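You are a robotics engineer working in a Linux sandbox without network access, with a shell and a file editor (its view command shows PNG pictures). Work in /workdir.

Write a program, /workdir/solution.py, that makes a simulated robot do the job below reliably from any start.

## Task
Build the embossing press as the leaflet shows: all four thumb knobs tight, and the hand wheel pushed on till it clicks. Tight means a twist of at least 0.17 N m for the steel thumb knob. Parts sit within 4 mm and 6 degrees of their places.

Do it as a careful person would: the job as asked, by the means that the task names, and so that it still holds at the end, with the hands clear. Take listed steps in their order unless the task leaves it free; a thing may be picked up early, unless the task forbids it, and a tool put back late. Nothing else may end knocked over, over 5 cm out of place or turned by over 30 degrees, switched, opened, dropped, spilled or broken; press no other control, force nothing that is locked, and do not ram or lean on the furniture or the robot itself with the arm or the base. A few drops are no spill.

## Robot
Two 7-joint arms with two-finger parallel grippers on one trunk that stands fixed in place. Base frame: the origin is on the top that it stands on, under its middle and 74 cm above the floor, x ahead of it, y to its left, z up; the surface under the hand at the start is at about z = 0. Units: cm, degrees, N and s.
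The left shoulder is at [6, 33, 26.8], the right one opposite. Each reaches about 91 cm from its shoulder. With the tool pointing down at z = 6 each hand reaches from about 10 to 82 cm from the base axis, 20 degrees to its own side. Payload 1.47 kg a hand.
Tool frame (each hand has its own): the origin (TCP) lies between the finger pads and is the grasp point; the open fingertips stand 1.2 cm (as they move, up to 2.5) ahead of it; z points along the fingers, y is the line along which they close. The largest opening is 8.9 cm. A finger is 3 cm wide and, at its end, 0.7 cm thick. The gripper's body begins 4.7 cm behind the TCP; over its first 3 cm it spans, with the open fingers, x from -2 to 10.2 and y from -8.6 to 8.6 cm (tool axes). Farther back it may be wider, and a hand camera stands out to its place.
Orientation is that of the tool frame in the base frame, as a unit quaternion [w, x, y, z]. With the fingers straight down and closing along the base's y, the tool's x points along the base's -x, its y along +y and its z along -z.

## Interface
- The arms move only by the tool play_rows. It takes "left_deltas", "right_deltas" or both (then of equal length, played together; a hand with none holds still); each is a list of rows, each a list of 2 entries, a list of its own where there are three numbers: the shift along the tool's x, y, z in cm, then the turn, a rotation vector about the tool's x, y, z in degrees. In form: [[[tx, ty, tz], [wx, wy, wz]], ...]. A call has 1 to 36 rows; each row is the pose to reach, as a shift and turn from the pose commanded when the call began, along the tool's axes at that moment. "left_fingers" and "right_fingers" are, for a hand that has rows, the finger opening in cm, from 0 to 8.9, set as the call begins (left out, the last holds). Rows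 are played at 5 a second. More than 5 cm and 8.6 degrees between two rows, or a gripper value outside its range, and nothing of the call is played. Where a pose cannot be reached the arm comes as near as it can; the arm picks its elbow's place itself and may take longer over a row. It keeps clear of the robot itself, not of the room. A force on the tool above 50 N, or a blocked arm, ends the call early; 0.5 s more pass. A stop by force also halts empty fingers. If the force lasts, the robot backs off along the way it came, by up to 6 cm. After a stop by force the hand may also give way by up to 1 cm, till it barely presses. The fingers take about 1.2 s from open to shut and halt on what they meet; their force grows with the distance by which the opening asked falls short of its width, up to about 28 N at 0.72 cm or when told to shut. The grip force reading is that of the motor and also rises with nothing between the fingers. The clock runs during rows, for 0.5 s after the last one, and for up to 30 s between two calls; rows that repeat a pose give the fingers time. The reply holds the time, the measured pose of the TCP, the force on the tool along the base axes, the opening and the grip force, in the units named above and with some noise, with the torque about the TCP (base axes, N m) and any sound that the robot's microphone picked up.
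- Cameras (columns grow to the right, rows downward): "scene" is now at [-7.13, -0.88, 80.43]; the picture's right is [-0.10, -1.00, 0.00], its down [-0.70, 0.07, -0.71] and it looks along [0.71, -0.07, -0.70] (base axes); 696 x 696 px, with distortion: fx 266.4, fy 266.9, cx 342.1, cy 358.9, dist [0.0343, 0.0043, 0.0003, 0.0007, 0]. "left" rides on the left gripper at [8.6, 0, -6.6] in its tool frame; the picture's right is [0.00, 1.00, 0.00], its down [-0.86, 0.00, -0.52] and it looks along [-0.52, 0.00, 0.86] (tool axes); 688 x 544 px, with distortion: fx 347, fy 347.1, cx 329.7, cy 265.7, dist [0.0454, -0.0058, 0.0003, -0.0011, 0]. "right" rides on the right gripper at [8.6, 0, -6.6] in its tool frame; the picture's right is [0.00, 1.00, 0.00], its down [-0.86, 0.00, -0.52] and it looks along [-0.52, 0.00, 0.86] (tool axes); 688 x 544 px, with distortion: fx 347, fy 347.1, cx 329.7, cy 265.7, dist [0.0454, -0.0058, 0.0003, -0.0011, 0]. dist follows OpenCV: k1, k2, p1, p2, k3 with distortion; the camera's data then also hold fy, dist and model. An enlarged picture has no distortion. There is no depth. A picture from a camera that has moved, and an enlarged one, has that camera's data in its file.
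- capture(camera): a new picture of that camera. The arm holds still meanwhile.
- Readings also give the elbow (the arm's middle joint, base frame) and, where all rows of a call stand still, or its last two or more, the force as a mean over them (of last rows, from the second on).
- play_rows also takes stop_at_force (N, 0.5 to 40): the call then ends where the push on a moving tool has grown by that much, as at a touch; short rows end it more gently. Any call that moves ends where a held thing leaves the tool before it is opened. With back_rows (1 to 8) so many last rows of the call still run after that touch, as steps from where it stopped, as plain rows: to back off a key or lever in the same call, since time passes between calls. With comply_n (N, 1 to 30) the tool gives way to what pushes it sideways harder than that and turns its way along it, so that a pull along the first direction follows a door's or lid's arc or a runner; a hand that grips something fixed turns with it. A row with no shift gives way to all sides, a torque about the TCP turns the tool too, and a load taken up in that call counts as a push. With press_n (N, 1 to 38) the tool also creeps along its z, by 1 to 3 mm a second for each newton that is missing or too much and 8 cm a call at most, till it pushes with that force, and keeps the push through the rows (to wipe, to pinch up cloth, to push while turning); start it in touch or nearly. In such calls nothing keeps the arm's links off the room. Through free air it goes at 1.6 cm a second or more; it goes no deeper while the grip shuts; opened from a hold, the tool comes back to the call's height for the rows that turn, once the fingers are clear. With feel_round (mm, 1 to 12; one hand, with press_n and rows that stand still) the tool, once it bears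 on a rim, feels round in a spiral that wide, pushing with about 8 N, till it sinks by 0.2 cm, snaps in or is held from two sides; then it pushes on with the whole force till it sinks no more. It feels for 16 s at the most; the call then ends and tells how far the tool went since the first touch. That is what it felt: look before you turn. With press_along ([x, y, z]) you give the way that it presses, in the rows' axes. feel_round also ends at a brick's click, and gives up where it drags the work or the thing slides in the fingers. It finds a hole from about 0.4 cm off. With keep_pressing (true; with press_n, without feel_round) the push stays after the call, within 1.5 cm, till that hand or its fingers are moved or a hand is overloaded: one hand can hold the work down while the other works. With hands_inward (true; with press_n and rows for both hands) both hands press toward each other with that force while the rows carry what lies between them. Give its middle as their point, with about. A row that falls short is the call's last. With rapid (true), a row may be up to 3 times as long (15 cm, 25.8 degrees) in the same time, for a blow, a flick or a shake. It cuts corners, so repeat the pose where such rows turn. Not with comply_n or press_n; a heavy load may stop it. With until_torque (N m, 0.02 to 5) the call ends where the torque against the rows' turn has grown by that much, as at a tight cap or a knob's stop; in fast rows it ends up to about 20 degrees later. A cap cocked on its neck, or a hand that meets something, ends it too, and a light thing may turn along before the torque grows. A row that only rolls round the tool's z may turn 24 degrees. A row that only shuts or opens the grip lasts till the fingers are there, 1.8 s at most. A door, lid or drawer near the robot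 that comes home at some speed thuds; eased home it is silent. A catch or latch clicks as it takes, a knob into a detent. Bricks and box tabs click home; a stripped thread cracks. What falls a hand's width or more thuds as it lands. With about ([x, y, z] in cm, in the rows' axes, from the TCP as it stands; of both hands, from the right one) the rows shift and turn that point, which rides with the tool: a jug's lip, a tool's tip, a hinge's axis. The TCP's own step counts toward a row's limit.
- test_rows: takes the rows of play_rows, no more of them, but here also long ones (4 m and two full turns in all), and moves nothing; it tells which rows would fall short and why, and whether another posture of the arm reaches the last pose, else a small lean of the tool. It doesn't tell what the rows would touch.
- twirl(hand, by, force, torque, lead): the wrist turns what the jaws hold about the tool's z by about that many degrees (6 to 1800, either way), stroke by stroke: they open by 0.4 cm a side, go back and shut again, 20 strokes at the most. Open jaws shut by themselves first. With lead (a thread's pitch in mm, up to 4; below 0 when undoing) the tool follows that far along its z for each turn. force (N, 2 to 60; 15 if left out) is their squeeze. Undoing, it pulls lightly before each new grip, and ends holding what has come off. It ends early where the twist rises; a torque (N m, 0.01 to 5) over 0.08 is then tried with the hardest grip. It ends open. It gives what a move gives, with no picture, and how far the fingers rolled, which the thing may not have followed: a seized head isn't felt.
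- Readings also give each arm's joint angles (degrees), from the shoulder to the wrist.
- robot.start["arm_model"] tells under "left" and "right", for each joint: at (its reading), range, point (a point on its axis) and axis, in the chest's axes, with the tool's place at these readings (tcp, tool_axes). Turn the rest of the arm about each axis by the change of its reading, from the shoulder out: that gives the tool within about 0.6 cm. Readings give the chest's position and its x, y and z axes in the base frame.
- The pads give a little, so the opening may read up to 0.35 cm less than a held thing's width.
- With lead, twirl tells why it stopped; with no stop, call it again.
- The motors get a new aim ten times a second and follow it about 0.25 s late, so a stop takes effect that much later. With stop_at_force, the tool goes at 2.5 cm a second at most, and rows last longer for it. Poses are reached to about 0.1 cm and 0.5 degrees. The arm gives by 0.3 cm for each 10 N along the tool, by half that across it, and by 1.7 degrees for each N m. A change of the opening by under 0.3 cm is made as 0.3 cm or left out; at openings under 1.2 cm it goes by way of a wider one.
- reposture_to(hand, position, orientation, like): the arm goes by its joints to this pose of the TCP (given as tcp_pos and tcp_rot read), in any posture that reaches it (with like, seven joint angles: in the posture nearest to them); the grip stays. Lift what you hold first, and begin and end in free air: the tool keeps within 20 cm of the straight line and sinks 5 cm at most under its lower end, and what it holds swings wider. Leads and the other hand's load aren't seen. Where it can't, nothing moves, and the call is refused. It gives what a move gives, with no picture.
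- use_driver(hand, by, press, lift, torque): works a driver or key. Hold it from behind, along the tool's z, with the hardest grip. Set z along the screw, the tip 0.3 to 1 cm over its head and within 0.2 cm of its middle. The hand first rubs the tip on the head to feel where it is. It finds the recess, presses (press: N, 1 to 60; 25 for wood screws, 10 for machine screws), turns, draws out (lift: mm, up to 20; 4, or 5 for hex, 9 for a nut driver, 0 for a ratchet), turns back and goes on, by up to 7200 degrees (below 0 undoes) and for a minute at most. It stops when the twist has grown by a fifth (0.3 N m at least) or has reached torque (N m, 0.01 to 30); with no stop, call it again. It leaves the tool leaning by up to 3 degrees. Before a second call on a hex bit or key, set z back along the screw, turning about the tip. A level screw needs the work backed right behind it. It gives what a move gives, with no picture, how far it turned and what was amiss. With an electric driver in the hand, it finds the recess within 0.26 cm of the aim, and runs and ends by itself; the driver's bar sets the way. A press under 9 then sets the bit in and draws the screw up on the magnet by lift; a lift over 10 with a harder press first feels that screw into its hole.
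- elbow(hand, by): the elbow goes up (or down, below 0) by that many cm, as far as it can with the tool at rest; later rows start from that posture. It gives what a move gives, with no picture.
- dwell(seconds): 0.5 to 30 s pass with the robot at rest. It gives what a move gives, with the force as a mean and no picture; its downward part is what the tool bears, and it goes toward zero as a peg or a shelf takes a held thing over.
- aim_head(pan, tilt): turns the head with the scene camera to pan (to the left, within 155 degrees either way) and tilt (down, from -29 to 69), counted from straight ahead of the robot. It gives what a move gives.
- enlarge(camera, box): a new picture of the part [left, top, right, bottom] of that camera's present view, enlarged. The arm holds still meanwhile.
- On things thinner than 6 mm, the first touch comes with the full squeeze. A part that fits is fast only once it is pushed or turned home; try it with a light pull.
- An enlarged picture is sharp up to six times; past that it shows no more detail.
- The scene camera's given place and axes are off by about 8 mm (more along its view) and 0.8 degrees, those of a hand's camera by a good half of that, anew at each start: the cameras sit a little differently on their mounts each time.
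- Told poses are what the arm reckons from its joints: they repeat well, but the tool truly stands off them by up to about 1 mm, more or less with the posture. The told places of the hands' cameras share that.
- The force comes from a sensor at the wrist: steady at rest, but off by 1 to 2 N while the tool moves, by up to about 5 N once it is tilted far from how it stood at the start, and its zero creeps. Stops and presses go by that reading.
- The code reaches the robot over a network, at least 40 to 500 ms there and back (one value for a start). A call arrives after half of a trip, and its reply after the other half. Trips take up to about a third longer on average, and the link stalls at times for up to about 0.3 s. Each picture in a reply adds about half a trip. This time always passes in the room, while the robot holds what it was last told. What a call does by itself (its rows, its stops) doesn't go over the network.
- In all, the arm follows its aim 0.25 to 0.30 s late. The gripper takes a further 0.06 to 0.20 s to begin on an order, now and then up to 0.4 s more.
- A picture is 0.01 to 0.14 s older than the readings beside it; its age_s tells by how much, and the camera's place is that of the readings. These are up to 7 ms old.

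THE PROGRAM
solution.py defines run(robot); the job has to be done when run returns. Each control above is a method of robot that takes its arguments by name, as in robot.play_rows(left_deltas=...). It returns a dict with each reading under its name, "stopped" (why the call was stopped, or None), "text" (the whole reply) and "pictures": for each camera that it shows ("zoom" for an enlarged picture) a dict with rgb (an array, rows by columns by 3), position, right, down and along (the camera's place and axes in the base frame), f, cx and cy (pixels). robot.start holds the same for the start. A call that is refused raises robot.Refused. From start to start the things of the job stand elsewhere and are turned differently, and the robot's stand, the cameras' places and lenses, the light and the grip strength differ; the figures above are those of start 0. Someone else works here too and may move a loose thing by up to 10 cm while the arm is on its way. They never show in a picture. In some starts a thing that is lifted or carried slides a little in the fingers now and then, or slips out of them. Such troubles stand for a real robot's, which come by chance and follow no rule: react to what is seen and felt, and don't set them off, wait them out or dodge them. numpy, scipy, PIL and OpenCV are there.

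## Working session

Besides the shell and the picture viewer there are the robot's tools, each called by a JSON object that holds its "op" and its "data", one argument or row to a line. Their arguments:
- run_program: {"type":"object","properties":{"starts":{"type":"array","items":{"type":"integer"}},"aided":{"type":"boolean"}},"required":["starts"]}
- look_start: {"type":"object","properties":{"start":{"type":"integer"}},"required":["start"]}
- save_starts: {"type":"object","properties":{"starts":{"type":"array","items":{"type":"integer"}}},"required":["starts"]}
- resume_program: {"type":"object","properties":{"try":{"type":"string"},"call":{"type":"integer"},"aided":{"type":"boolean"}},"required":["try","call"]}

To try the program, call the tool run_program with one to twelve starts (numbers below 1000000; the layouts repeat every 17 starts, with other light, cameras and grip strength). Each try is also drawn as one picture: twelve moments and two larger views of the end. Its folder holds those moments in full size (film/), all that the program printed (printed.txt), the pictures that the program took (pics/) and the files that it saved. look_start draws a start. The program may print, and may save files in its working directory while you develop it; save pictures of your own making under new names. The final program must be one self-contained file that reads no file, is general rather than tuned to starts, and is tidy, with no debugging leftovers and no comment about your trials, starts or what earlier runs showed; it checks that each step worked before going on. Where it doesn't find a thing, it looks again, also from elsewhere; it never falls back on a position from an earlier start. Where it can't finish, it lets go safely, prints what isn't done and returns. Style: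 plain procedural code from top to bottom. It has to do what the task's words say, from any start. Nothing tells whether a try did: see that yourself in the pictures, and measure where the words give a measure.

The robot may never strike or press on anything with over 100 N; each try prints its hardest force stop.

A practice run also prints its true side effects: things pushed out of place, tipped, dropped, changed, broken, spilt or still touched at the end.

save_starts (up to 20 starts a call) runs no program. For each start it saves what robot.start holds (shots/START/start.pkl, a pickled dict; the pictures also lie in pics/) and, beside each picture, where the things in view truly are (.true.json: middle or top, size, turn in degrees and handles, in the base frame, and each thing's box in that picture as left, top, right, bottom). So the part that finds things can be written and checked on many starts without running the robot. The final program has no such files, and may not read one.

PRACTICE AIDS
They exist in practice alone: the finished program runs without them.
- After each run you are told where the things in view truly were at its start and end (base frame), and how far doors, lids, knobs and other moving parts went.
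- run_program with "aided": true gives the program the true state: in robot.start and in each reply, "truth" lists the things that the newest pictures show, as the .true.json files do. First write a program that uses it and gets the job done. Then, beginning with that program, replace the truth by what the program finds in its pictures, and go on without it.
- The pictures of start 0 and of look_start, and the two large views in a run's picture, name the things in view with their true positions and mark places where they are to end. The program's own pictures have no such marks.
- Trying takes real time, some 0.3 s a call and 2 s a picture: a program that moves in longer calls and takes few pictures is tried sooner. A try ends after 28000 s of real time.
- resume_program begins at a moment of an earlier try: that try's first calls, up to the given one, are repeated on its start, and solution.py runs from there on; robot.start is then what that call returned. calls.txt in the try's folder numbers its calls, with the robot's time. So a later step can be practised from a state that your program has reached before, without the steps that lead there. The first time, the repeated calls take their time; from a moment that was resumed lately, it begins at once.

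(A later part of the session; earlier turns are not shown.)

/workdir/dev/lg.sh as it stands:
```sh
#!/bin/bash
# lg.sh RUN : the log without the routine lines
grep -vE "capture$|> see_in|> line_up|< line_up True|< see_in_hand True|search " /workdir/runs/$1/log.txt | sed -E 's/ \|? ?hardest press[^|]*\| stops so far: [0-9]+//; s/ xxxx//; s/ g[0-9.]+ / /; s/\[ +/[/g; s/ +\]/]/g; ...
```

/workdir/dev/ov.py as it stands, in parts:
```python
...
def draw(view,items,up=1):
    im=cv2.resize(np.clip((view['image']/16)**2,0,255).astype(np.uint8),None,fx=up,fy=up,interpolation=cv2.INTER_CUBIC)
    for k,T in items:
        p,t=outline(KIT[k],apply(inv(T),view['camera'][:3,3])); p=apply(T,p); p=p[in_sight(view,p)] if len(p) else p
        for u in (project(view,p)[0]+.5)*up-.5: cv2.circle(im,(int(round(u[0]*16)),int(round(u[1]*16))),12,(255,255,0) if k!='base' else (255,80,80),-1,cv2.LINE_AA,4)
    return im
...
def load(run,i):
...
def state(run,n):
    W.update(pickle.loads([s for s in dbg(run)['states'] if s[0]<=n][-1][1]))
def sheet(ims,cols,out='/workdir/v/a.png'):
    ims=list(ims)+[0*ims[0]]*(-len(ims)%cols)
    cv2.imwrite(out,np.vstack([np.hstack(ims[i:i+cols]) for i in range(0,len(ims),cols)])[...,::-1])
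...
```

```bash
cd /workdir; dev/lg.sh 015_start22 260 | sed -E 's/ rel\[[^]]*\]//; s/ j\[.*el\[[^]]*\]//; s/ like=.*orientation=\[[^]]*\]//' | awk '/#6[0-9] /{p=1} p{print} /let_go False/{exit}' | cut -c1-230
```

```text
 #60 t122 r deltas=3 fingers=3.2 -> [41.56 -14.59 7.49] F[-0.1 0. 0.6] M[0. -0.02 0.] w3.16 e[-0.04 -0.03 0.]
 #61 t124 r deltas=6 -> [41.39 -14.52 14.51] F[0.1 0. 0.3] M[-0.01 0.01 0.] w3.16 e[0. 0.02 0.02]
 fit [62] lower block share 0.90 [41.64 -14.7 2.75] r[0.36 0.28 -0.29] moved [0.03 -0.08 0.05] [0.36 0.28 -0.25] err[0.05 -0. 0.05]
 < let_go True
< slide_on True
> pick lower block ((0, 7.8, 0),) STATE 62
 #63 t127 r deltas=4 -> [41.3 -14.42 21.95] F[0.2 0.1 0.2] M[-0.01 0.03 -0.01] w3.16 e[-0.09 0.11 -0.03]
 #64 t129 r reposture_to position=[51.0, -39.67, 32.0] -> [51.05 -39.51 31.96] F[0.2 0.1 0.3] M[-0.02 0.04 0.] w3.16 j[7 -13 -14 118 -2 65 -6] el[4. 
 #65 t132 l reposture_to position=[54.92, 10.55, 22.0] -> [54.93 10.67 21.98] F[-0.1 -0.2 0.1] M[0.04 -0.02 0.01] w8.88 j[24 13 1 102 0 65 25] el[17. 28. 5
 #66 t134 l fingers=4.2 deltas=4 -> [54.91 10.53 12.28] F[-0.3 -0.2 -0.1] M[0.04 -0.04 0.01] w4.17 e[-0.01 -0.02 0.08]
 fit [67] lower block share 0.94 [54.92 10.53 1.53] r[-0.03 0.13 0.26] moved [-0. -0.02 0.02] [-0. 0.12 0.13] err[-0.08 0.03 0.03]
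 #68 t136 l fingers=4.2 deltas=2 -> [54.95 10.51 10.25] F[-0.2 0.1 -0.1] M[0. -0.04 0.02] w4.17 e[0.02 -0.02 0.02]
 #69 t139 l force=5 deltas=11 -> [54.93 10.5 5.76] F[0.1 0. 0.1] M[0.02 0.01 0.02] w4.17 e[0. -0.03 0.03]
 fit [70] lower block share 0.99 [54.9 10.52 1.55] r[-0.01 0.26 0.18] moved [-0.02 -0. 0.02] [0.02 0.13 -0.08] err[-0.1 0.02 0.05]
 #71 t142 l deltas=5 fingers=1.3 -> [54.94 10.5 5.77] F[0.2 0. -0.2] M[0.05 0.05 0.01] w2.21 e[0.01 -0.02 0.04]
 #72 t144 l deltas=5 -> [54.9 10.49 8.72] F[0. 0. -0.4] M[0.02 0. 0.01] w2.21 e[-0.03 -0.03 -0.01]
< pick left room 1.47 held [-0. -0. 4.2] r[-180. 0. 0.]
> slide_on lower block
 #73 t146 l deltas=7 -> [50.51 7.46 18.95] F[0.1 0. -0.1] M[0. 0.01 0.02] w1.23 e[2.32 1.67 0.06] | heard: thud | stopped in row 6 (left hand): the held thing left the tool; the commanded pose is now the
 #74 t148 l deltas=5 -> [41.5 1.01 18.89] F[0. 0. -0.2] M[0.02 0. 0.01] w1.23 e[0.04 -0.05 -0.]
 < line_up False
< slide_on False
#76 t150 l deltas=3 -> [41.45 1.04 24.97] F[-0.2 0. -0.4] M[0.02 -0.03 0.01] w1.23 e[-0.02 -0.01 0.08]
#77 t152 l reposture_to position=[51.0, 15.33, 32.0] -> [50.98 15.17 31.98] F[-0.1 -0.1 -0.1] M[0.03 -0.03 0.02] w1.23 j[23 -6 0 112 -4 66 25] el[8. 32.
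#78 t155 l fingers=8.9 deltas=2 -> [51.03 15.39 31.99] F[0. -0.2 -0.2] M[0.04 -0.02 0.01] w8.85 e[0.03 0.06 -0.01]
#80 t158 l reposture_to position=[51.0, 26.33, 32.0] -> [51.03 26.22 32.05] F[0. -0.5 0.] M[0.08 -0.01 0.02] w8.85 j[9 -13 0 118 -2 65 10] el[5. 33. 56
#81 t160 r reposture_to position=[51.0, -28.67, 32.0] -> [50.97 -28.8 32.06] F[0.1 0.1 0.] M[-0.03 0.01 0.] w3.16
#82 t163 r fingers=8.9 deltas=2 -> [50.99 -28.65 32.] F[0.2 0. 0.1] M[-0.01 0.03 0.] w8.88 e[-0.01 0.02 0.]
> take_stock 
< take_stock True bridge [35.9 15.5 1.6] [-0. 0. 0.]; feed table [57. -0.5 1.6] [-0. 0. 0.]; feed table [57.1 -15.6 1.6] [0. 0. -0.]; hand wheel [54.9 28.1 1.5] [-0. 0. 0.]; thumb knob [45.4 8.5 1.5] [-0. -0. -1.]; thumb knob [45.
> pick lower block ((0, 7.8, 0),) STATE 83
 #84 t174 r reposture_to position=[51.0, -39.67, 32.0] -> [51. -39.59 31.99] F[-0.1 0.1 0.2] M[-0.03 0. 0.01] w8.88 j[6 -13 -14 118 -2 65 -6] el[4. -3
 #85 t176 l reposture_to position=[55.15, 10.38, 22.0] -> [55.17 10.46 22.1] F[-0.3 0. -0.4] M[0.02 -0.05 0.01] w8.85 j[24 14 1 101 0 66 26] el[17. 28. 54.
 #86 t178 l fingers=4.2 deltas=4 -> [55.2 10.35 12.3] F[-0.4 -0.2 -0.2] M[0.05 -0.06 0.01] w4.2 e[0.05 -0.03 0.1]
 fit [87] lower block share 0.96 [55.13 10.4 1.53] r[-0.22 0.15 -179.34] moved [-0.02 0.02 0.03] [0.03 0.11 -0.06] err[-0.07 0.1 0.03]
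 #88 t180 l fingers=4.2 deltas=2 -> [55.15 10.35 10.17] F[-0.2 -0.1 -0.2] M[0.04 -0.04 0.01] w4.2 e[0.01 -0.04 -0.06]
 #89 t184 l force=5 deltas=11 -> [55.09 10.36 5.74] F[-0.1 0. -0.1] M[0.03 -0.03 0.01] w4.2 e[-0.05 -0.03 0.01]
 fit [90] lower block share 0.99 [55.1 10.39 1.55] r[-0.46 0.19 -179.43] moved [-0.02 -0.01 0.02] [0.02 0.16 -0.09] err[-0.09 0.09 0.05]
 #91 t187 l deltas=5 fingers=1.3 -> [55.09 10.36 5.75] F[-0.2 0.1 -0.2] M[0.03 -0.05 0.01] w2.21 e[-0.04 -0.03 0.02]
 #92 t188 l deltas=5 -> [55.17 10.36 8.69] F[-0.3 0. -0.7] M[0.02 -0.05 0.01] w2.21 e[0.04 -0.03 -0.04]
< pick left room 1.59 held [0. -0. 4.2] r[-0. 180. 0.]
> slide_on lower block
 #93 t191 l deltas=7 -> [48.33 5.75 18.89] F[-0.2 -0.1 -0.6] M[0.04 -0.03 0.01] w2.21 e[0.03 0.03 -0.]
 #94 t193 l deltas=4 -> [41.42 1.03 18.89] F[-0.2 0.1 -0.6] M[0.01 -0.05 0.01] w2.21 e[-0.04 -0.03 -0.]
 #95 t194 l deltas=2 -> [41.44 1.04 18.89] F[-0.3 0. -0.6] M[0.02 -0.06 0.01] w2.21 e[-0.02 -0.02 -0.]
 #96 t195 l deltas=2 -> [41.44 1.04 18.89] F[-0.2 0.1 -0.5] M[0.01 -0.04 0.01] w2.21 e[-0.02 -0.02 -0.]
 fit [97] lower block share 0.98 [41.47 1.05 14.69] r[-0.19 0.18 -179.59] moved [0.04 0. -0.] [0. 0.01 0.07] err[-0.03 0.05 0.09]
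 fit [97] lower block share 0.98 [41.41 1.06 14.63] r[-1.17 0.41 -179.52] moved [-0.03 0.01 -0.06] [0.14 0.63 0.13] err[-0.08 0.05 0.03]
 fit [97] base share 0.74 [41.49 -6.76 2.7] r[-0. -0. 0.13] moved [0.01 -0.02 0.] [-0. -0. 0.] 
 #98 t197 l deltas=2 -> [41.44 1.03 16.9] F[-0.1 0. -0.4] M[0.02 -0.02 0.] w2.21 e[0.01 -0.01 0.01]
 fit [99] lower block share 0.97 [41.45 1.05 12.7] r[0.2 -0.18 179.9] moved [-0.01 0.01 0.] [-0. 0.01 0.06] err[-0.04 0.05 0.1]
 fit [99] lower block share 0.97 [41.38 1.06 12.65] r[1.21 -0.2 179.98] moved [-0.09 0.02 -0.05] [0.01 0.65 0.14] err[-0.1 0.05 0.05]
 fit [99] base share 0.74 [41.47 -6.77 2.7] r[-0. -0. 0.13] moved [-0.02 -0.01 0.] [-0. 0. 0.] 
 #100 t199 l deltas=2 -> [41.46 1.05 16.77] F[-0.2 0. -0.6] M[0.03 -0.04 0.02] w2.21 e[0.04 0.04 -0.02]
 #101 t205 l force=6 deltas=27 -> [41.44 1.02 7.63] F[-0.3 -0.1 -0.6] M[0.03 -0.04 0.01] w2.21 e[0.02 0.01 -0.01]
 > let_go lower block
 #102 t207 l deltas=3 fingers=3.2 -> [41.44 1.02 7.62] F[-0.1 -0.1 -0.1] M[0.04 -0.02 0.01] w3.16 e[0.01 0.01 -0.02]
 #103 t209 l deltas=6 -> [41.45 0.98 14.69] F[-0.3 -0.1 -0.3] M[0.02 -0.06 0.01] w3.16 e[0.02 -0.03 0.05]
 fit [104] lower block share 0.68 [41.73 1.15 3.15] r[3.28 2.77 -179.84] moved [0.28 0.12 0.46] [1.77 -2.08 -0.03] err[0.18 0.11 0.45]
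 < let_go False
```

```bash
cd /workdir; dev/lg.sh 015_start26 260 | sed -E 's/ rel\[[^]]*\]//; s/ j\[.*el\[[^]]*\]//; s/ like=.*orientation=\[[^]]*\]//' | awk '/#12[89] /{p=1} p{print} /#150 /{exit}' | cut -c1-230;  dev/lg.sh 015_start30 260 | sed -E 's/ rel\[[^]]*\]//; s/ j\[.*el\[[^]]*\]//; s/ like=.*orientation=\[[^]]*\]//' | awk '/< take_stock/{p=1} p{print} /#75 /{exit}' | cut -c1-330
```

```text
 #129 t210 l deltas=3 -> [36.92 13.17 21.99] F[-0.4 -0.2 -0.2] M[0.04 -0.06 0.01] w6.12 e[-0.02 -0.04 0.02]
 #130 t213 l reposture_to position=[51.0, 45.81, 32.0] -> [51.04 45.64 32.02] F[-0.6 -0.4 0.2] M[0.07 -0.09 0.01] w6.12 j[7 -11 -22 115 -2 65 -14] el
 #131 t216 r reposture_to position=[56.97, 4.49, 22.0] -> [56.93 4.53 21.95] F[-0.4 -0.3 -0.2] M[0.06 -0.04 -0.01] w3.8 j[38 34 -3 72 1 75 126] el[
 #132 t217 r fingers=7.6 deltas=4 -> [56.96 4.49 12.9] F[-0.6 -0.3 -0.3] M[0.05 -0.09 -0.01] w7.6 e[-0.01 -0. 0.]
 fit [133] feed table share 0.99 [56.98 4.42 1.54] r[0.05 0.03 -0.09] moved [0.01 -0.07 0.01] [0.1 -0.02 0.05] err[-0.02 -0.08 0.04]
 #134 t219 r fingers=7.6 deltas=2 -> [56.96 4.42 10.89] F[-0.3 -0.2 -0.3] M[0.03 -0.05 -0.01] w7.6 e[-0.02 0. -0.02]
 #135 t222 r force=5 deltas=11 -> [56.97 4.42 6.42] F[-0.5 -0.3 -0.2] M[0.05 -0.06 -0.01] w7.6 e[-0.01 0. 0.01]
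 fit [136] feed table share 0.98 [56.98 4.49 1.52] r[0.31 0.05 -0.12] moved [0. 0.07 -0.03] [0.26 0.02 -0.02] err[-0.02 -0.02 0.02]
 #137 t224 r deltas=5 fingers=4.7 -> [56.98 4.4 6.46] F[-0.4 -1.3 0.9] M[0.08 -0.04 0.] w5.6 e[0. -0.02 0.05]
 #138 t226 r deltas=5 -> [57. 4.42 9.41] F[-0.3 -0.3 -1.2] M[0.05 -0.04 -0.01] w5.6 e[0.02 0. 0.]
< pick right room 4.03 held [0. 0. 4.86] r[127.28 -127.28 0.]
> slide_on feed table
 #139 t228 r deltas=8 -> [46.07 13.09 19.6] F[-0.4 -0.3 -1.1] M[0.05 -0.06 -0.01] w5.6 e[-0.03 -0.03 0.04]
 #140 t230 r deltas=4 -> [46.12 13.08 11.74] F[-0.3 -0.4 -0.2] M[0.07 -0.03 -0.01] w4.72 e[0.02 -0.04 0.08] | stopped in row 4 (right hand): the held thing left the tool; the commanded pose is now the 
 #141 t231 r deltas=2 -> [46.12 13.07 11.73] F[-0.3 -0.3 -0.2] M[0.06 -0.04 -0.01] w4.72 e[0.02 -0.05 0.07]
 < line_up False
< slide_on False
#143 t232 r deltas=3 -> [46.09 13.07 17.76] F[-0.5 -0.5 -0.2] M[0.09 -0.07 -0.01] w4.72 e[-0.01 -0.04 0.09]
#144 t234 r deltas=3 -> [46.12 13.11 21.94] F[-0.4 -0.4 -0.1] M[0.07 -0.06 -0.01] w4.72 e[0.02 0.01 0.01]
#145 t237 r reposture_to position=[51.0, -20.19, 32.0] -> [51.04 -20.22 32.] F[-0.4 -0.6 -0.3] M[0.1 -0.06 0.] w4.72 j[18 -10 0 115 -3 65 18] el[6. -3
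#146 t239 l reposture_to position=[51.0, 34.81, 32.0] -> [50.97 34.88 31.95] F[-0.5 -0.6 0.1] M[0.09 -0.07 0.01] w6.12 j[8 -14 -9 119 -2 64 -1] el[4.
#147 t241 l fingers=8.9 deltas=2 -> [51. 34.74 32.05] F[-0.7 -0.4 0.] M[0.08 -0.1 0.] w8.88 e[0. -0.07 0.05]
#149 t243 l reposture_to position=[51.0, 45.81, 32.0] -> [51. 45.78 31.97] F[-0.5 -0.2 0.4] M[0.05 -0.07 0.] w8.88 j[7 -11 -22 116 -2 65 -15] el[5. 3
#150 t245 r reposture_to position=[51.0, -9.19, 32.0] -> [50.98 -9.3 31.98] F[-0.3 -0.5 -0.5] M[0.09 -0.03 0.01] w4.72 j[22 -2 7 106 -5 67 32] el[10. 
< take_stock True bridge [36.1 25.6 1.6] [-0. 0. 0.]; feed table [57.2 9.5 1.5] [-0. -0. -180.]; feed table [57.1 -5.5 1.6] [0. 0. -0.]; hand wheel [55.1 38.2 1.5] [-0. 0. -0.]; tall block [55.1 26.6 1.5] [0. 0. 0.]; pressure block [55.1 32.6 1.5] [-0. -0. 0.]
> pick lower block ((0, -7.8, 0),) STATE 40
 #41 t75 r reposture_to position=[55.02, -16.47, 22.0] -> [55.02 -16.44 22.02] F[0. 0.1 0.1] M[-0.01 -0.02 -0.01] w8.89 j[17 9 1 107 0 64 19] el[16. -30. 5
 #42 t76 r fingers=4.2 deltas=4 -> [54.99 -16.47 12.16] F[-0.2 0.1 -0.1] M[-0.01 -0.04 0.] w4.22 e[-0.03 0. -0.03]
 fit [43] lower block share 0.95 [54.97 -16.48 1.52] r[0.24 0.06 0.1] moved [-0.06 -0.02 0.02] [0.03 0.06 0.39] err[-0.03 0.02 0.02]
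 #44 t78 r fingers=4.2 deltas=2 -> [54.94 -16.48 10.2] F[-0.5 -0.2 -0.1] M[0.03 -0.07 -0.01] w4.22 e[-0.03 0.01 -0.01]
 #45 t81 r force=5 deltas=11 -> [55. -16.43 6.49] F[-0.9 0. 1.8] M[0.03 -0.05 0.01] w4.22 e[0.03 0.06 0.78] | stopped in row 10 (right hand): FORCE
 #46 t82 r deltas=4 -> [54.97 -16.49 14.46] F[-0.4 0.3 0.1] M[-0.04 -0.06 -0.01] w4.22 e[-0.01 -0.01 -0.03]
 #47 t84 r deltas=4 -> [54.94 -16.5 21.97] F[-0.2 0.2 0.] M[-0.02 -0.04 -0.02] w4.22 e[-0.04 -0.01 -0.05]
 #48 t86 r reposture_to position=[51.0, -29.7, 32.0] -> [51.01 -29.78 32.03] F[-0.4 0.1 -0.1] M[-0.01 -0.07 -0.01] w4.22 j[10 -13 -5 118 -2 65 6] el[4. 
 #49 t88 l reposture_to position=[51.0, 25.3, 32.0] -> [51.02 25.35 31.97] F[-0.1 0.2 -0.5] M[-0.02 -0.02 0.] w8.89 j[13 -12 -2 118 -2 65 12] el[5. 33.
 #50 t90 l fingers=8.9 deltas=2 -> [51.04 25.27 32.06] F[0.2 0. -0.2] M[0. 0.04 0.01] w8.89 e[0.04 -0.03 0.06]
 #52 t92 l reposture_to position=[51.0, 36.3, 32.0] -> [51. 36.11 32.] F[0.2 -0.2 -0.3] M[0.03 0.03 0.01] w8.89
 #53 t94 r reposture_to position=[51.0, -18.7, 32.0] -> [51.01 -18.78 32.] F[-0.2 0.1 0.] M[-0.02 -0.03 -0.01] w4.22 j[14 -9 4 114 -3 66 20] el[6. -32. 
 #54 t96 r fingers=8.9 deltas=2 -> [50.99 -18.68 31.96] F[-0.3 -0.1 -0.1] M[0.01 -0.04 0.] w8.85 e[-0.01 0.02 -0.04]
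 > take_stock 
 < take_stock True bridge [36.1 25.6 1.6] [-0. 0. 0.]; feed table [57.2 9.5 1.5] [-0. -0. -180.]; hand wheel [55.1 38.2 1.5] [-0. 0. -0.]; feed table [57. -5.5 1.6] [0. 0. -0.]; pressure block [55.2 32.6 1.5] [-0. -0. -180.]; tall block [55.1 26.6 1.5] [-0. 0.
 #56 t107 r reposture_to position=[55.76, -13.47, 22.0] -> [55.75 -13.46 21.93] F[-0.1 0.4 0.1] M[-0.06 -0.02 0.] w8.85 j[22 13 0 103 0 65 25] el[17. -29
 #57 t109 r fingers=4.2 deltas=4 -> [55.72 -13.5 12.22] F[-0.3 0.4 0.2] M[-0.06 -0.06 0.] w4.26 e[-0.04 -0.03 0.02]
 fit [58] lower block share 0.94 [55.7 -13.47 1.53] r[0.07 0.08 -3.37] moved [-0.06 -0. 0.03] [0.05 0.08 0.47] err[-0.1 0.03 0.03]
 #59 t110 r fingers=4.2 deltas=2 -> [55.65 -13.47 10.28] F[0. 0.2 0.2] M[-0.03 0. 0.] w4.26 e[-0.05 0.01 0.05]
 #60 t113 r force=5 deltas=11 -> [55.8 -13.46 8.19] F[-0.8 -0.8 1.8] M[0.02 -0.07 0.] w4.26 e[0.1 0.02 2.46] | stopped in row 7 (right hand): FORCE
 #61 t114 r deltas=4 -> [55.68 -13.45 16.16] F[-0.4 0.2 0.] M[-0.03 -0.06 0.] w4.26 e[-0.04 0.03 -0.03]
 #62 t116 r deltas=3 -> [55.72 -13.48 22.03] F[-0.1 0.2 0.] M[-0.03 -0.03 0.] w4.26 e[0. -0.01 0.01]
 #63 t117 r reposture_to position=[51.0, -29.7, 32.0] -> [50.95 -29.75 32.04] F[-0.1 0.5 0.] M[-0.07 -0.02 -0.02] w4.26 j[8 -14 -3 119 -2 65 6] el[4. -33
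 #64 t119 l reposture_to position=[51.0, 25.3, 32.0] -> [51.02 25.37 31.97] F[0.2 -0.1 -0.4] M[0.01 0.04 0.02] w8.89 j[12 -12 -1 118 -2 65 12] el[5. 3
 #65 t121 l fingers=8.9 deltas=2 -> [51.02 25.28 31.96] F[0.1 0. -0.6] M[0. 0.02 0.01] w8.89 e[0.02 -0.02 -0.04]
 #67 t123 l reposture_to position=[51.0, 36.3, 32.0] -> [51.05 36.2 31.96] F[-0.1 0. -0.6] M[-0.01 -0.01 0.] w8.89 j[7 -14 -10 119 -2 65 -2] el[4. 34. 5
 #68 t126 r reposture_to position=[51.0, -18.7, 32.0] -> [50.99 -18.74 32.04] F[0. 0.1 0.] M[-0.02 0. -0.01] w4.26 j[18 -9 1 114 -3 65 20] el[7. -33. 57
 #69 t128 r fingers=8.9 deltas=2 -> [50.99 -18.74 32.03] F[-0.1 0. -0.2] M[0. -0.02 -0.01] w8.89 e[-0.01 -0.04 0.03]
 > take_stock 
 < take_stock True bridge [36.1 25.6 1.6] [0. 0. 0.]; feed table [57.2 9.5 1.5] [-0. 0. 0.]; hand wheel [55.1 38.2 1.5] [-0. 0. 30.]; feed table [57. -5.5 1.6] [0. -0. 180.]; tall block [55.2 26.6 1.5] [0. 0. 0.]; pressure block [55.2 32.6 1.5] [-0. -0. -180.]
 #71 t139 r reposture_to position=[55.77, -13.45, 22.0] -> [55.79 -13.44 22.02] F[-0.1 0.2 0.] M[-0.03 -0.02 -0.01] w8.89 j[19 13 2 102 -1 65 26] el[17.
 #72 t142 r fingers=4.2 deltas=4 -> [55.71 -13.42 12.23] F[-0.1 0.3 -0.1] M[-0.04 -0.02 -0.01] w4.22 e[-0.06 0.03 0.03]
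 fit [73] lower block share 0.99 [55.72 -13.5 1.53] r[0.06 -0.1 176.63] moved [-0.04 -0.05 0.03] [0.05 0.04 0.48] err[-0.08 0. 0.03]
 #74 t143 r fingers=4.2 deltas=2 -> [55.78 -13.54 10.2] F[0. 0.3 -0.1] M[-0.04 0. 0.] w4.22 e[0.05 -0.04 -0.03]
 #75 t145 r force=5 deltas=11 -> [55.77 -13.48 8.21] F[-0.1 0. 0.7] M[0. -0.07 -0.01] w4.22 e[0.04 0.02 2.48] | stopped in row 7 (right hand): FORCE
```

```bash
cd /workdir; python3 - <<'E'
import subprocess,shutil
from PIL import Image
ims=[]
for run,ids in (('015_start22','70 90 104'),('015_start26','136 142 148'),('015_start30','43 58 55')):
    subprocess.run(f'python3 dev/ov.py {run} 3 {ids}',shell=True); ims.append(Image.open('v/a.png').copy())
W=Image.new('RGB',(ims[0].width,sum(i.height for i in ims)))
for k,i in enumerate(ims): W.paste(i,(0,k*544))
W.save('v/b.png')
E
```

```text
(no output)
```

View /workdir/v/b.png

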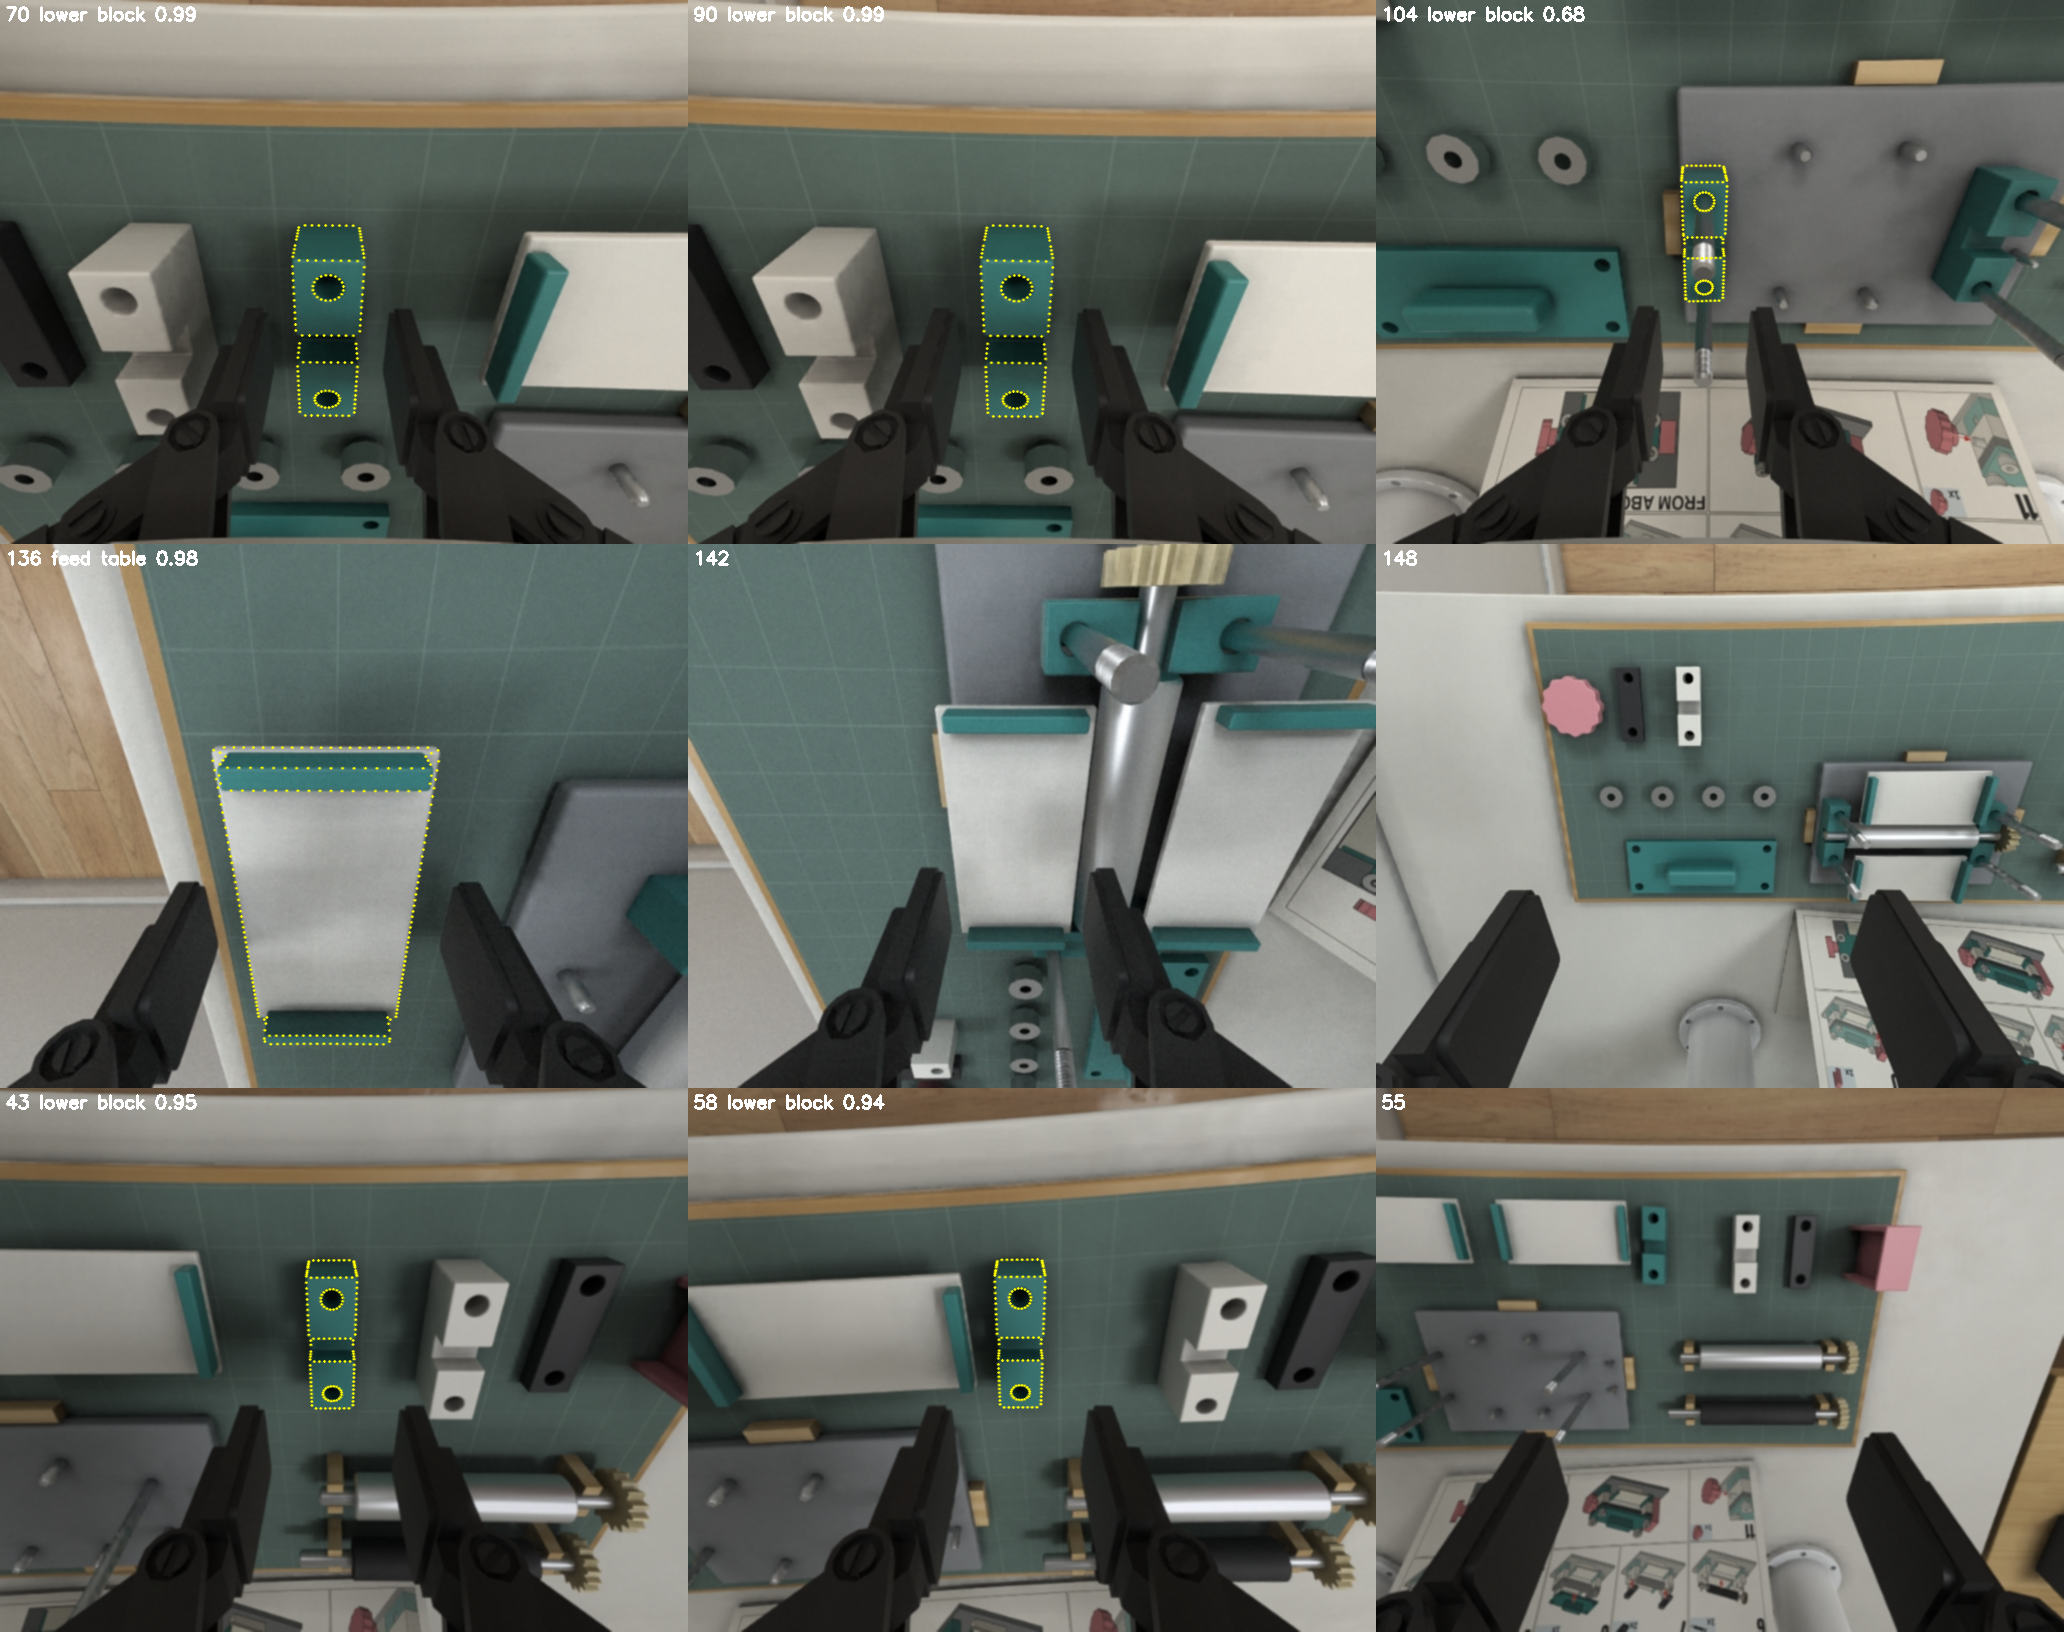

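```bash
cd /workdir; dev/lg.sh 015_start17 330 | sed -E 's/ like=.*orientation=\[[^]]*\]//' | awk '/#33[3-9] /{p=1} p{print} /#352 /{exit}' | cut -c1-260; echo; dev/lg.sh 015_start29 330 | sed -E 's/ like=.*orientation=\[[^]]*\]//' | awk '/> push_on/{p=1} p{print} /let_go False/{exit}' | cut -c1-260
```

```text
 #333 t814 l deltas=9 -> [45. 14.56 17.78] rel[0. 0.2 45.8] F[-0.1 0.1 -0.7] M[0. -0.02 -0.01] w2.39 j[13 -4 12 130 1 54 70] el[9. 31. 56.] e[0. 0.03 0.04]
 #334 t817 l deltas=6 -> [44.58 4.9 17.68] rel[0.1 0.1 75.3] F[-0.2 0. -0.6] M[0.01 -0.03 -0.01] w2.39 j[18 5 18 120 -2 55 113] el[13. 29. 56.] e[0.03 -0.06 -0.06]
 #335 t819 l deltas=6 -> [44.22 -4.56 17.71] rel[-0. -0.1 105.1] F[-0.5 0.1 -0.5] M[-0.01 -0.07 -0.01] w2.39 j[28 16 18 106 -6 59 154] el[17. 26. 54.] e[0.11 0.05 -0.03]
 #336 t821 l deltas=2 -> [44.22 -4.54 17.71] rel[-0. -0.1 105.1] F[-0.1 -0.2 -0.4] M[0.03 -0.02 0.] w2.39 j[28 16 18 106 -6 59 154] el[17. 26. 54.] e[0.11 0.07 -0.03]
 #337 t822 l deltas=2 -> [44.1 -4.66 17.78] rel[-0. -0.1 105.1] F[-0.3 0.1 -0.6] M[-0.01 -0.05 0.] w2.39 j[28 16 18 106 -6 59 154] el[17. 26. 54.] e[-0.01 -0.05 0.04]
 fit [338] thumb knob share 0.99 [44.06 -4.64 14.74] r[0.01 -0.12 90.11] moved [-0.04 0.01 -0.] [-0. -0. -0.01] err[-0.04 -0.04 0.09]
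 fit [338] thumb knob share 1.00 [44.05 -4.61 14.8] r[-0.89 0.29 90.01] moved [-0.06 0.05 0.06] [-0.84 -0.31 -0.11] err[-0.06 0. 0.15]
 fit [338] base share 0.88 [41.46 3.19 2.7] r[0. -0. 0.06] moved [-0.04 0.01 -0.] [0. 0. -0.] 
 #339 t824 l deltas=2 -> [44.11 -4.63 15.72] rel[-0. -0.1 105.] F[-0.1 0. -0.8] M[0.01 -0.02 0.] w2.39 j[28 17 18 108 -7 56 154] el[17. 25. 53.] e[0. -0.01 -0.02]
 fit [340] thumb knob share 0.95 [44.09 -4.67 12.68] r[0.01 -0.12 89.94] moved [0.01 -0.06 0.] [-0. -0. -0.01] err[-0.01 -0.07 0.03]
 fit [340] thumb knob share 0.95 [44.08 -4.63 12.78] r[-1.02 0.37 89.88] moved [0. -0.02 0.1] [-0.98 -0.34 -0.07] err[-0.03 -0.02 0.13]
 fit [340] base share 0.89 [41.45 3.2 2.7] r[0. -0. 0.06] moved [-0.01 0.01 -0.] [0. 0. -0.] 
 #341 t827 l deltas=2 -> [44.12 -4.52 15.64] rel[-0. -0.1 105.1] F[-0.1 0. -0.8] M[0. -0.03 0.] w2.39 j[28 17 18 108 -7 56 154] el[17. 25. 53.] e[0.04 0.03 0.]
 #342 t830 l force=4 deltas=8 -> [44.11 -4.64 14.66] rel[-0.1 0. 105.1] F[0. 0.4 -0.6] M[0.05 0.01 -0.01] w2.31 j[28 18 18 109 -7 54 154] el[17. 25. 53.] e[0.03 -0.09 0.02] | stopped in row 8 (left hand): FORCE
 #343 t835 l n=4 n=2 about=[-0.04, -0.04, 3.04] deltas=24 -> [44.11 -4.59 14.38] rel[-0.9 0.2 142.4] F[-0.7 -1.2 2.7] M[0.1 0.03 0.02] w2.31 j[-12 35 66 108 -37 61 -148] el[25. 32. 50.] e[0.02 -0.02 -0.26] | the left upper arm leant on something, up to 6 N
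 #344 t837 l force=4 deltas=5 -> [44.11 -4.59 14.38] rel[-0.8 0.2 142.4] F[0.1 -0.7 0.1] M[-0.04 -0.04 -0.02] w2.31 j[-11 35 66 108 -37 61 -148] el[25. 32. 50.] e[-0. 0. -0.5] | stopped in row 4 (left hand): FORCE
 #345 t898 l twirl by=1440 force=15 torque=0.25 lead=1.25 -> [44.1 -4.57 14.1] rel[-0.6 0. 122.2] F[0.1 0.1 -0.2] M[-0.02 0.01 0.01] w3.53 j[-5 28 56 109 -28 58 -174] el[23. 30. 51.] fingers rolled: 920.0 | strokes: 6
 #346 t959 l twirl by=1440 force=15 torque=0.25 lead=1.25 -> [44.18 -4.56 13.77] rel[-0.3 1. 122.] F[0. 0.1 -0.1] M[-0.02 -0.01 0.01] w3.53 j[-4 28 55 109 -27 56 -175] el[23. 30. 51.] fingers rolled: 900.0 | strokes: 6
 #347 t983 l twirl by=1440 force=15 torque=0.25 lead=1.25 -> [44.13 -4.56 13.76] rel[-0.5 -0.5 -58.3] F[0.2 -0.1 -0.2] M[0.02 0.04 0.] w3.53 j[22 19 24 110 -9 52 -7] el[18. 26. 53.] fingers rolled: 54.0 | strokes: 2 | stopped: the twist at the wrist rose to th
 > let_go thumb knob
 #348 t984 l deltas=3 fingers=3.22 -> [44.13 -4.56 13.76] rel[-0.5 -0.5 -58.3] F[0.3 0. -0.2] M[0.01 0.05 0.] w3.23 j[22 19 24 110 -9 52 -7] el[18. 26. 53.] e[0. 0. 0.]
 #349 t986 l deltas=6 -> [44.07 -4.51 20.75] rel[-0.5 -0.5 -58.3] F[0.3 -0.3 -0.3] M[0.04 0.04 0.] w3.23 j[22 14 25 104 -6 62 -9] el[16. 27. 54.] e[-0.04 -0.03 -0.01]
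 fit [350] thumb knob share 0.92 [44.11 -4.65 10.93] r[0.6 0.01 -66.01] moved [0.05 -0.06 0.23] [0.46 -0.33 6.93] err[0.01 -0.06 0.28]
 < let_go True
< screw_on True
> pick thumb knob ((-2.6, 7.8, 8),) STATE 350
 #351 t990 l reposture_to position=[45.39, 29.73, 22.0] -> [45.43 29.63 22.02] rel[0.1 0.1 3.6] F[0.1 0.2 -0.2] M[-0.02 0.03 0.] w3.23 j[7 -13 -2 132 -1 61 9] el[4. 33. 56.] 
 #352 t993 l fingers=4.02 deltas=5 -> [45.4 29.74 11.01] rel[0.1 0.1 3.6] F[0.5 0. -0.1] M[0.01 0.07 0.] w4.03 j[7 -3 -2 142 0 41 9] el[10. 33. 56.] e[0.01 0.01 -0.04]

> push_on hand wheel
 #416 t1192 l deltas=6 -> [54.67 47.9 22.] rel[0. 0.1 -15.1] F[0.1 -0.6 -0.4] M[0.09 0. -0.01] w5.49 j[7 9 -25 109 4 64 -35] el[15. 34. 55.] e[-0.03 -0.03 0.02]
 #417 t1195 l reposture_to position=[41.42, 29.98, 18.07] -> [41.47 29.96 18.11] rel[-77.6 -54.4 -54.4] F[-0.3 -0.7 -0.9] M[-0.09 0.03 0.02] w5.49 j[5 30 -41 128 67 120 -143] el[24. 35. 50.] 
 #418 t1197 l deltas=4 -> [41.35 29.98 8.07] rel[-77.6 -54.3 -54.6] F[-0.2 -0.8 -0.8] M[-0.09 0.03 0.01] w5.49 j[0 47 -34 122 70 119 -154] el[30. 36. 44.] e[-0.07 0. 0.]
 fit [419] hand wheel share 0.31 [41.31 26.91 8.01] r[-82.41 -42.88 -43.16] moved [-0.03 0. -0.06] [-0. -0.04 0.] 
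 fit [419] hand wheel share 0.91 [41.37 27.24 8.14] r[-82.71 -43.09 -42.76] moved [0.02 0.33 0.07] [-0.4 0.12 0.21] 
 fit [419] base share 0.57 [41.39 13.1 2.7] r[0. 0. 0.08] moved [-0.05 -0.01 -0.] [-0. 0. 0.] 
 #420 t1198 l deltas=2 -> [41.38 26.93 8.1] rel[-77.3 -54.1 -54.7] F[-0.5 -0.7 -0.8] M[-0.08 0.03 0.05] w5.49 j[3 45 -33 126 73 116 -154] el[30. 34. 45.] e[0.03 -0.01 0.08]
 fit [421] hand wheel share 0.89 [41.39 24.19 8.14] r[-82.35 -42.98 -42.85] moved [-0.01 0. -0.01] [0. -0.03 -0.] 
 fit [421] hand wheel share 0.89 [41.39 24.24 8.17] r[-82.43 -42.98 -42.93] moved [-0.01 0.05 0.02] [-0.05 -0.07 -0.08] 
 fit [421] base share 0.71 [41.37 13.11 2.7] r[0. 0. 0.08] moved [-0.01 0.01 -0.] [-0. 0. 0.] 
 #422 t1200 l force=6 deltas=13 -> [41.37 26.68 8.03] rel[-77.3 -54.2 -54.6] F[0. -0.3 -0.6] M[-0.1 0.03 -0.01] w5.49 j[3 44 -33 126 73 115 -154] el[30. 34. 45.] e[0.01 1.54 -0.] | stopped in row 6 (left hand): FORCE
 #423 t1201 l n=16 deltas=3 n=4 -> [41.44 26.69 8.06] rel[-76.8 -54.2 -54.5] F[-3.1 16.5 2.] M[-0.1 0.04 -0.11] w5.49 j[3 44 -33 126 73 115 -154] el[30. 34. 45.] e[0.08 0.01 0.02]
 #424 t1206 l n=16 deltas=3 round=3 -> [41.4 25.62 7.76] rel[-77. -54.6 -54.2] F[-0.8 0.8 -0.8] M[-0.13 0.03 0.] w5.49 j[3 44 -31 127 74 114 -154] el[30. 34. 45.] e[0.02 -1.06 -0.28] | the left tool went since the first touch: [-0.03, -1.08, -0.27] | stopped i
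 #425 t1207 l n=38 deltas=3 n=4 -> [41.45 25.41 7.74] rel[-76.6 -54.7 -54.] F[-6.6 28.2 3.9] M[-0.36 0.01 -0.27] w5.49 j[4 43 -31 128 75 113 -154] el[30. 34. 45.] e[0.14 -0.21 -0.05] | heard: snap
 > let_go hand wheel
 #426 t1209 l deltas=4 fingers=7.06 -> [41.41 25.41 7.74] rel[-76.8 -54.6 -54.2] F[0. -0.6 -0.8] M[-0.14 0.04 -0.01] w7.04 j[3 43 -31 127 74 113 -154] el[29. 34. 45.] e[0.07 -0.17 -0.04]
 #427 t1211 l deltas=6 -> [41.42 30.77 7.85] rel[-76.8 -54.6 -54.2] F[-0.1 -0.8 -0.4] M[-0.08 0.02 0.] w7.04 j[-3 46 -32 122 69 117 -154] el[30. 37. 44.] e[0.11 -1.81 0.02] | the left upper arm leant on something, up to 4 N
 fit [428] hand wheel share 0.51 [41.28 22.51 7.67] r[-75.91 -33.56 -50.17] moved [-0.08 0.11 -0.4] [10.32 0.27 -6.44] 
 < let_go False
```

```bash
cd /workdir/dev; cat > c1.py <<'E'
import sys; sys.argv=['x']; __name__='lib'
exec(open('/workdir/dev/ov.py').read())
run='015_start18'; state(run,99); T=W['base']['left']
vs=[load(run,i) for i in (9,11,13,15,17,19)]
sheet([draw(v,[('base',T)]) for v in vs],3)
E
python3 c1.py
```

```text
(no output)
```

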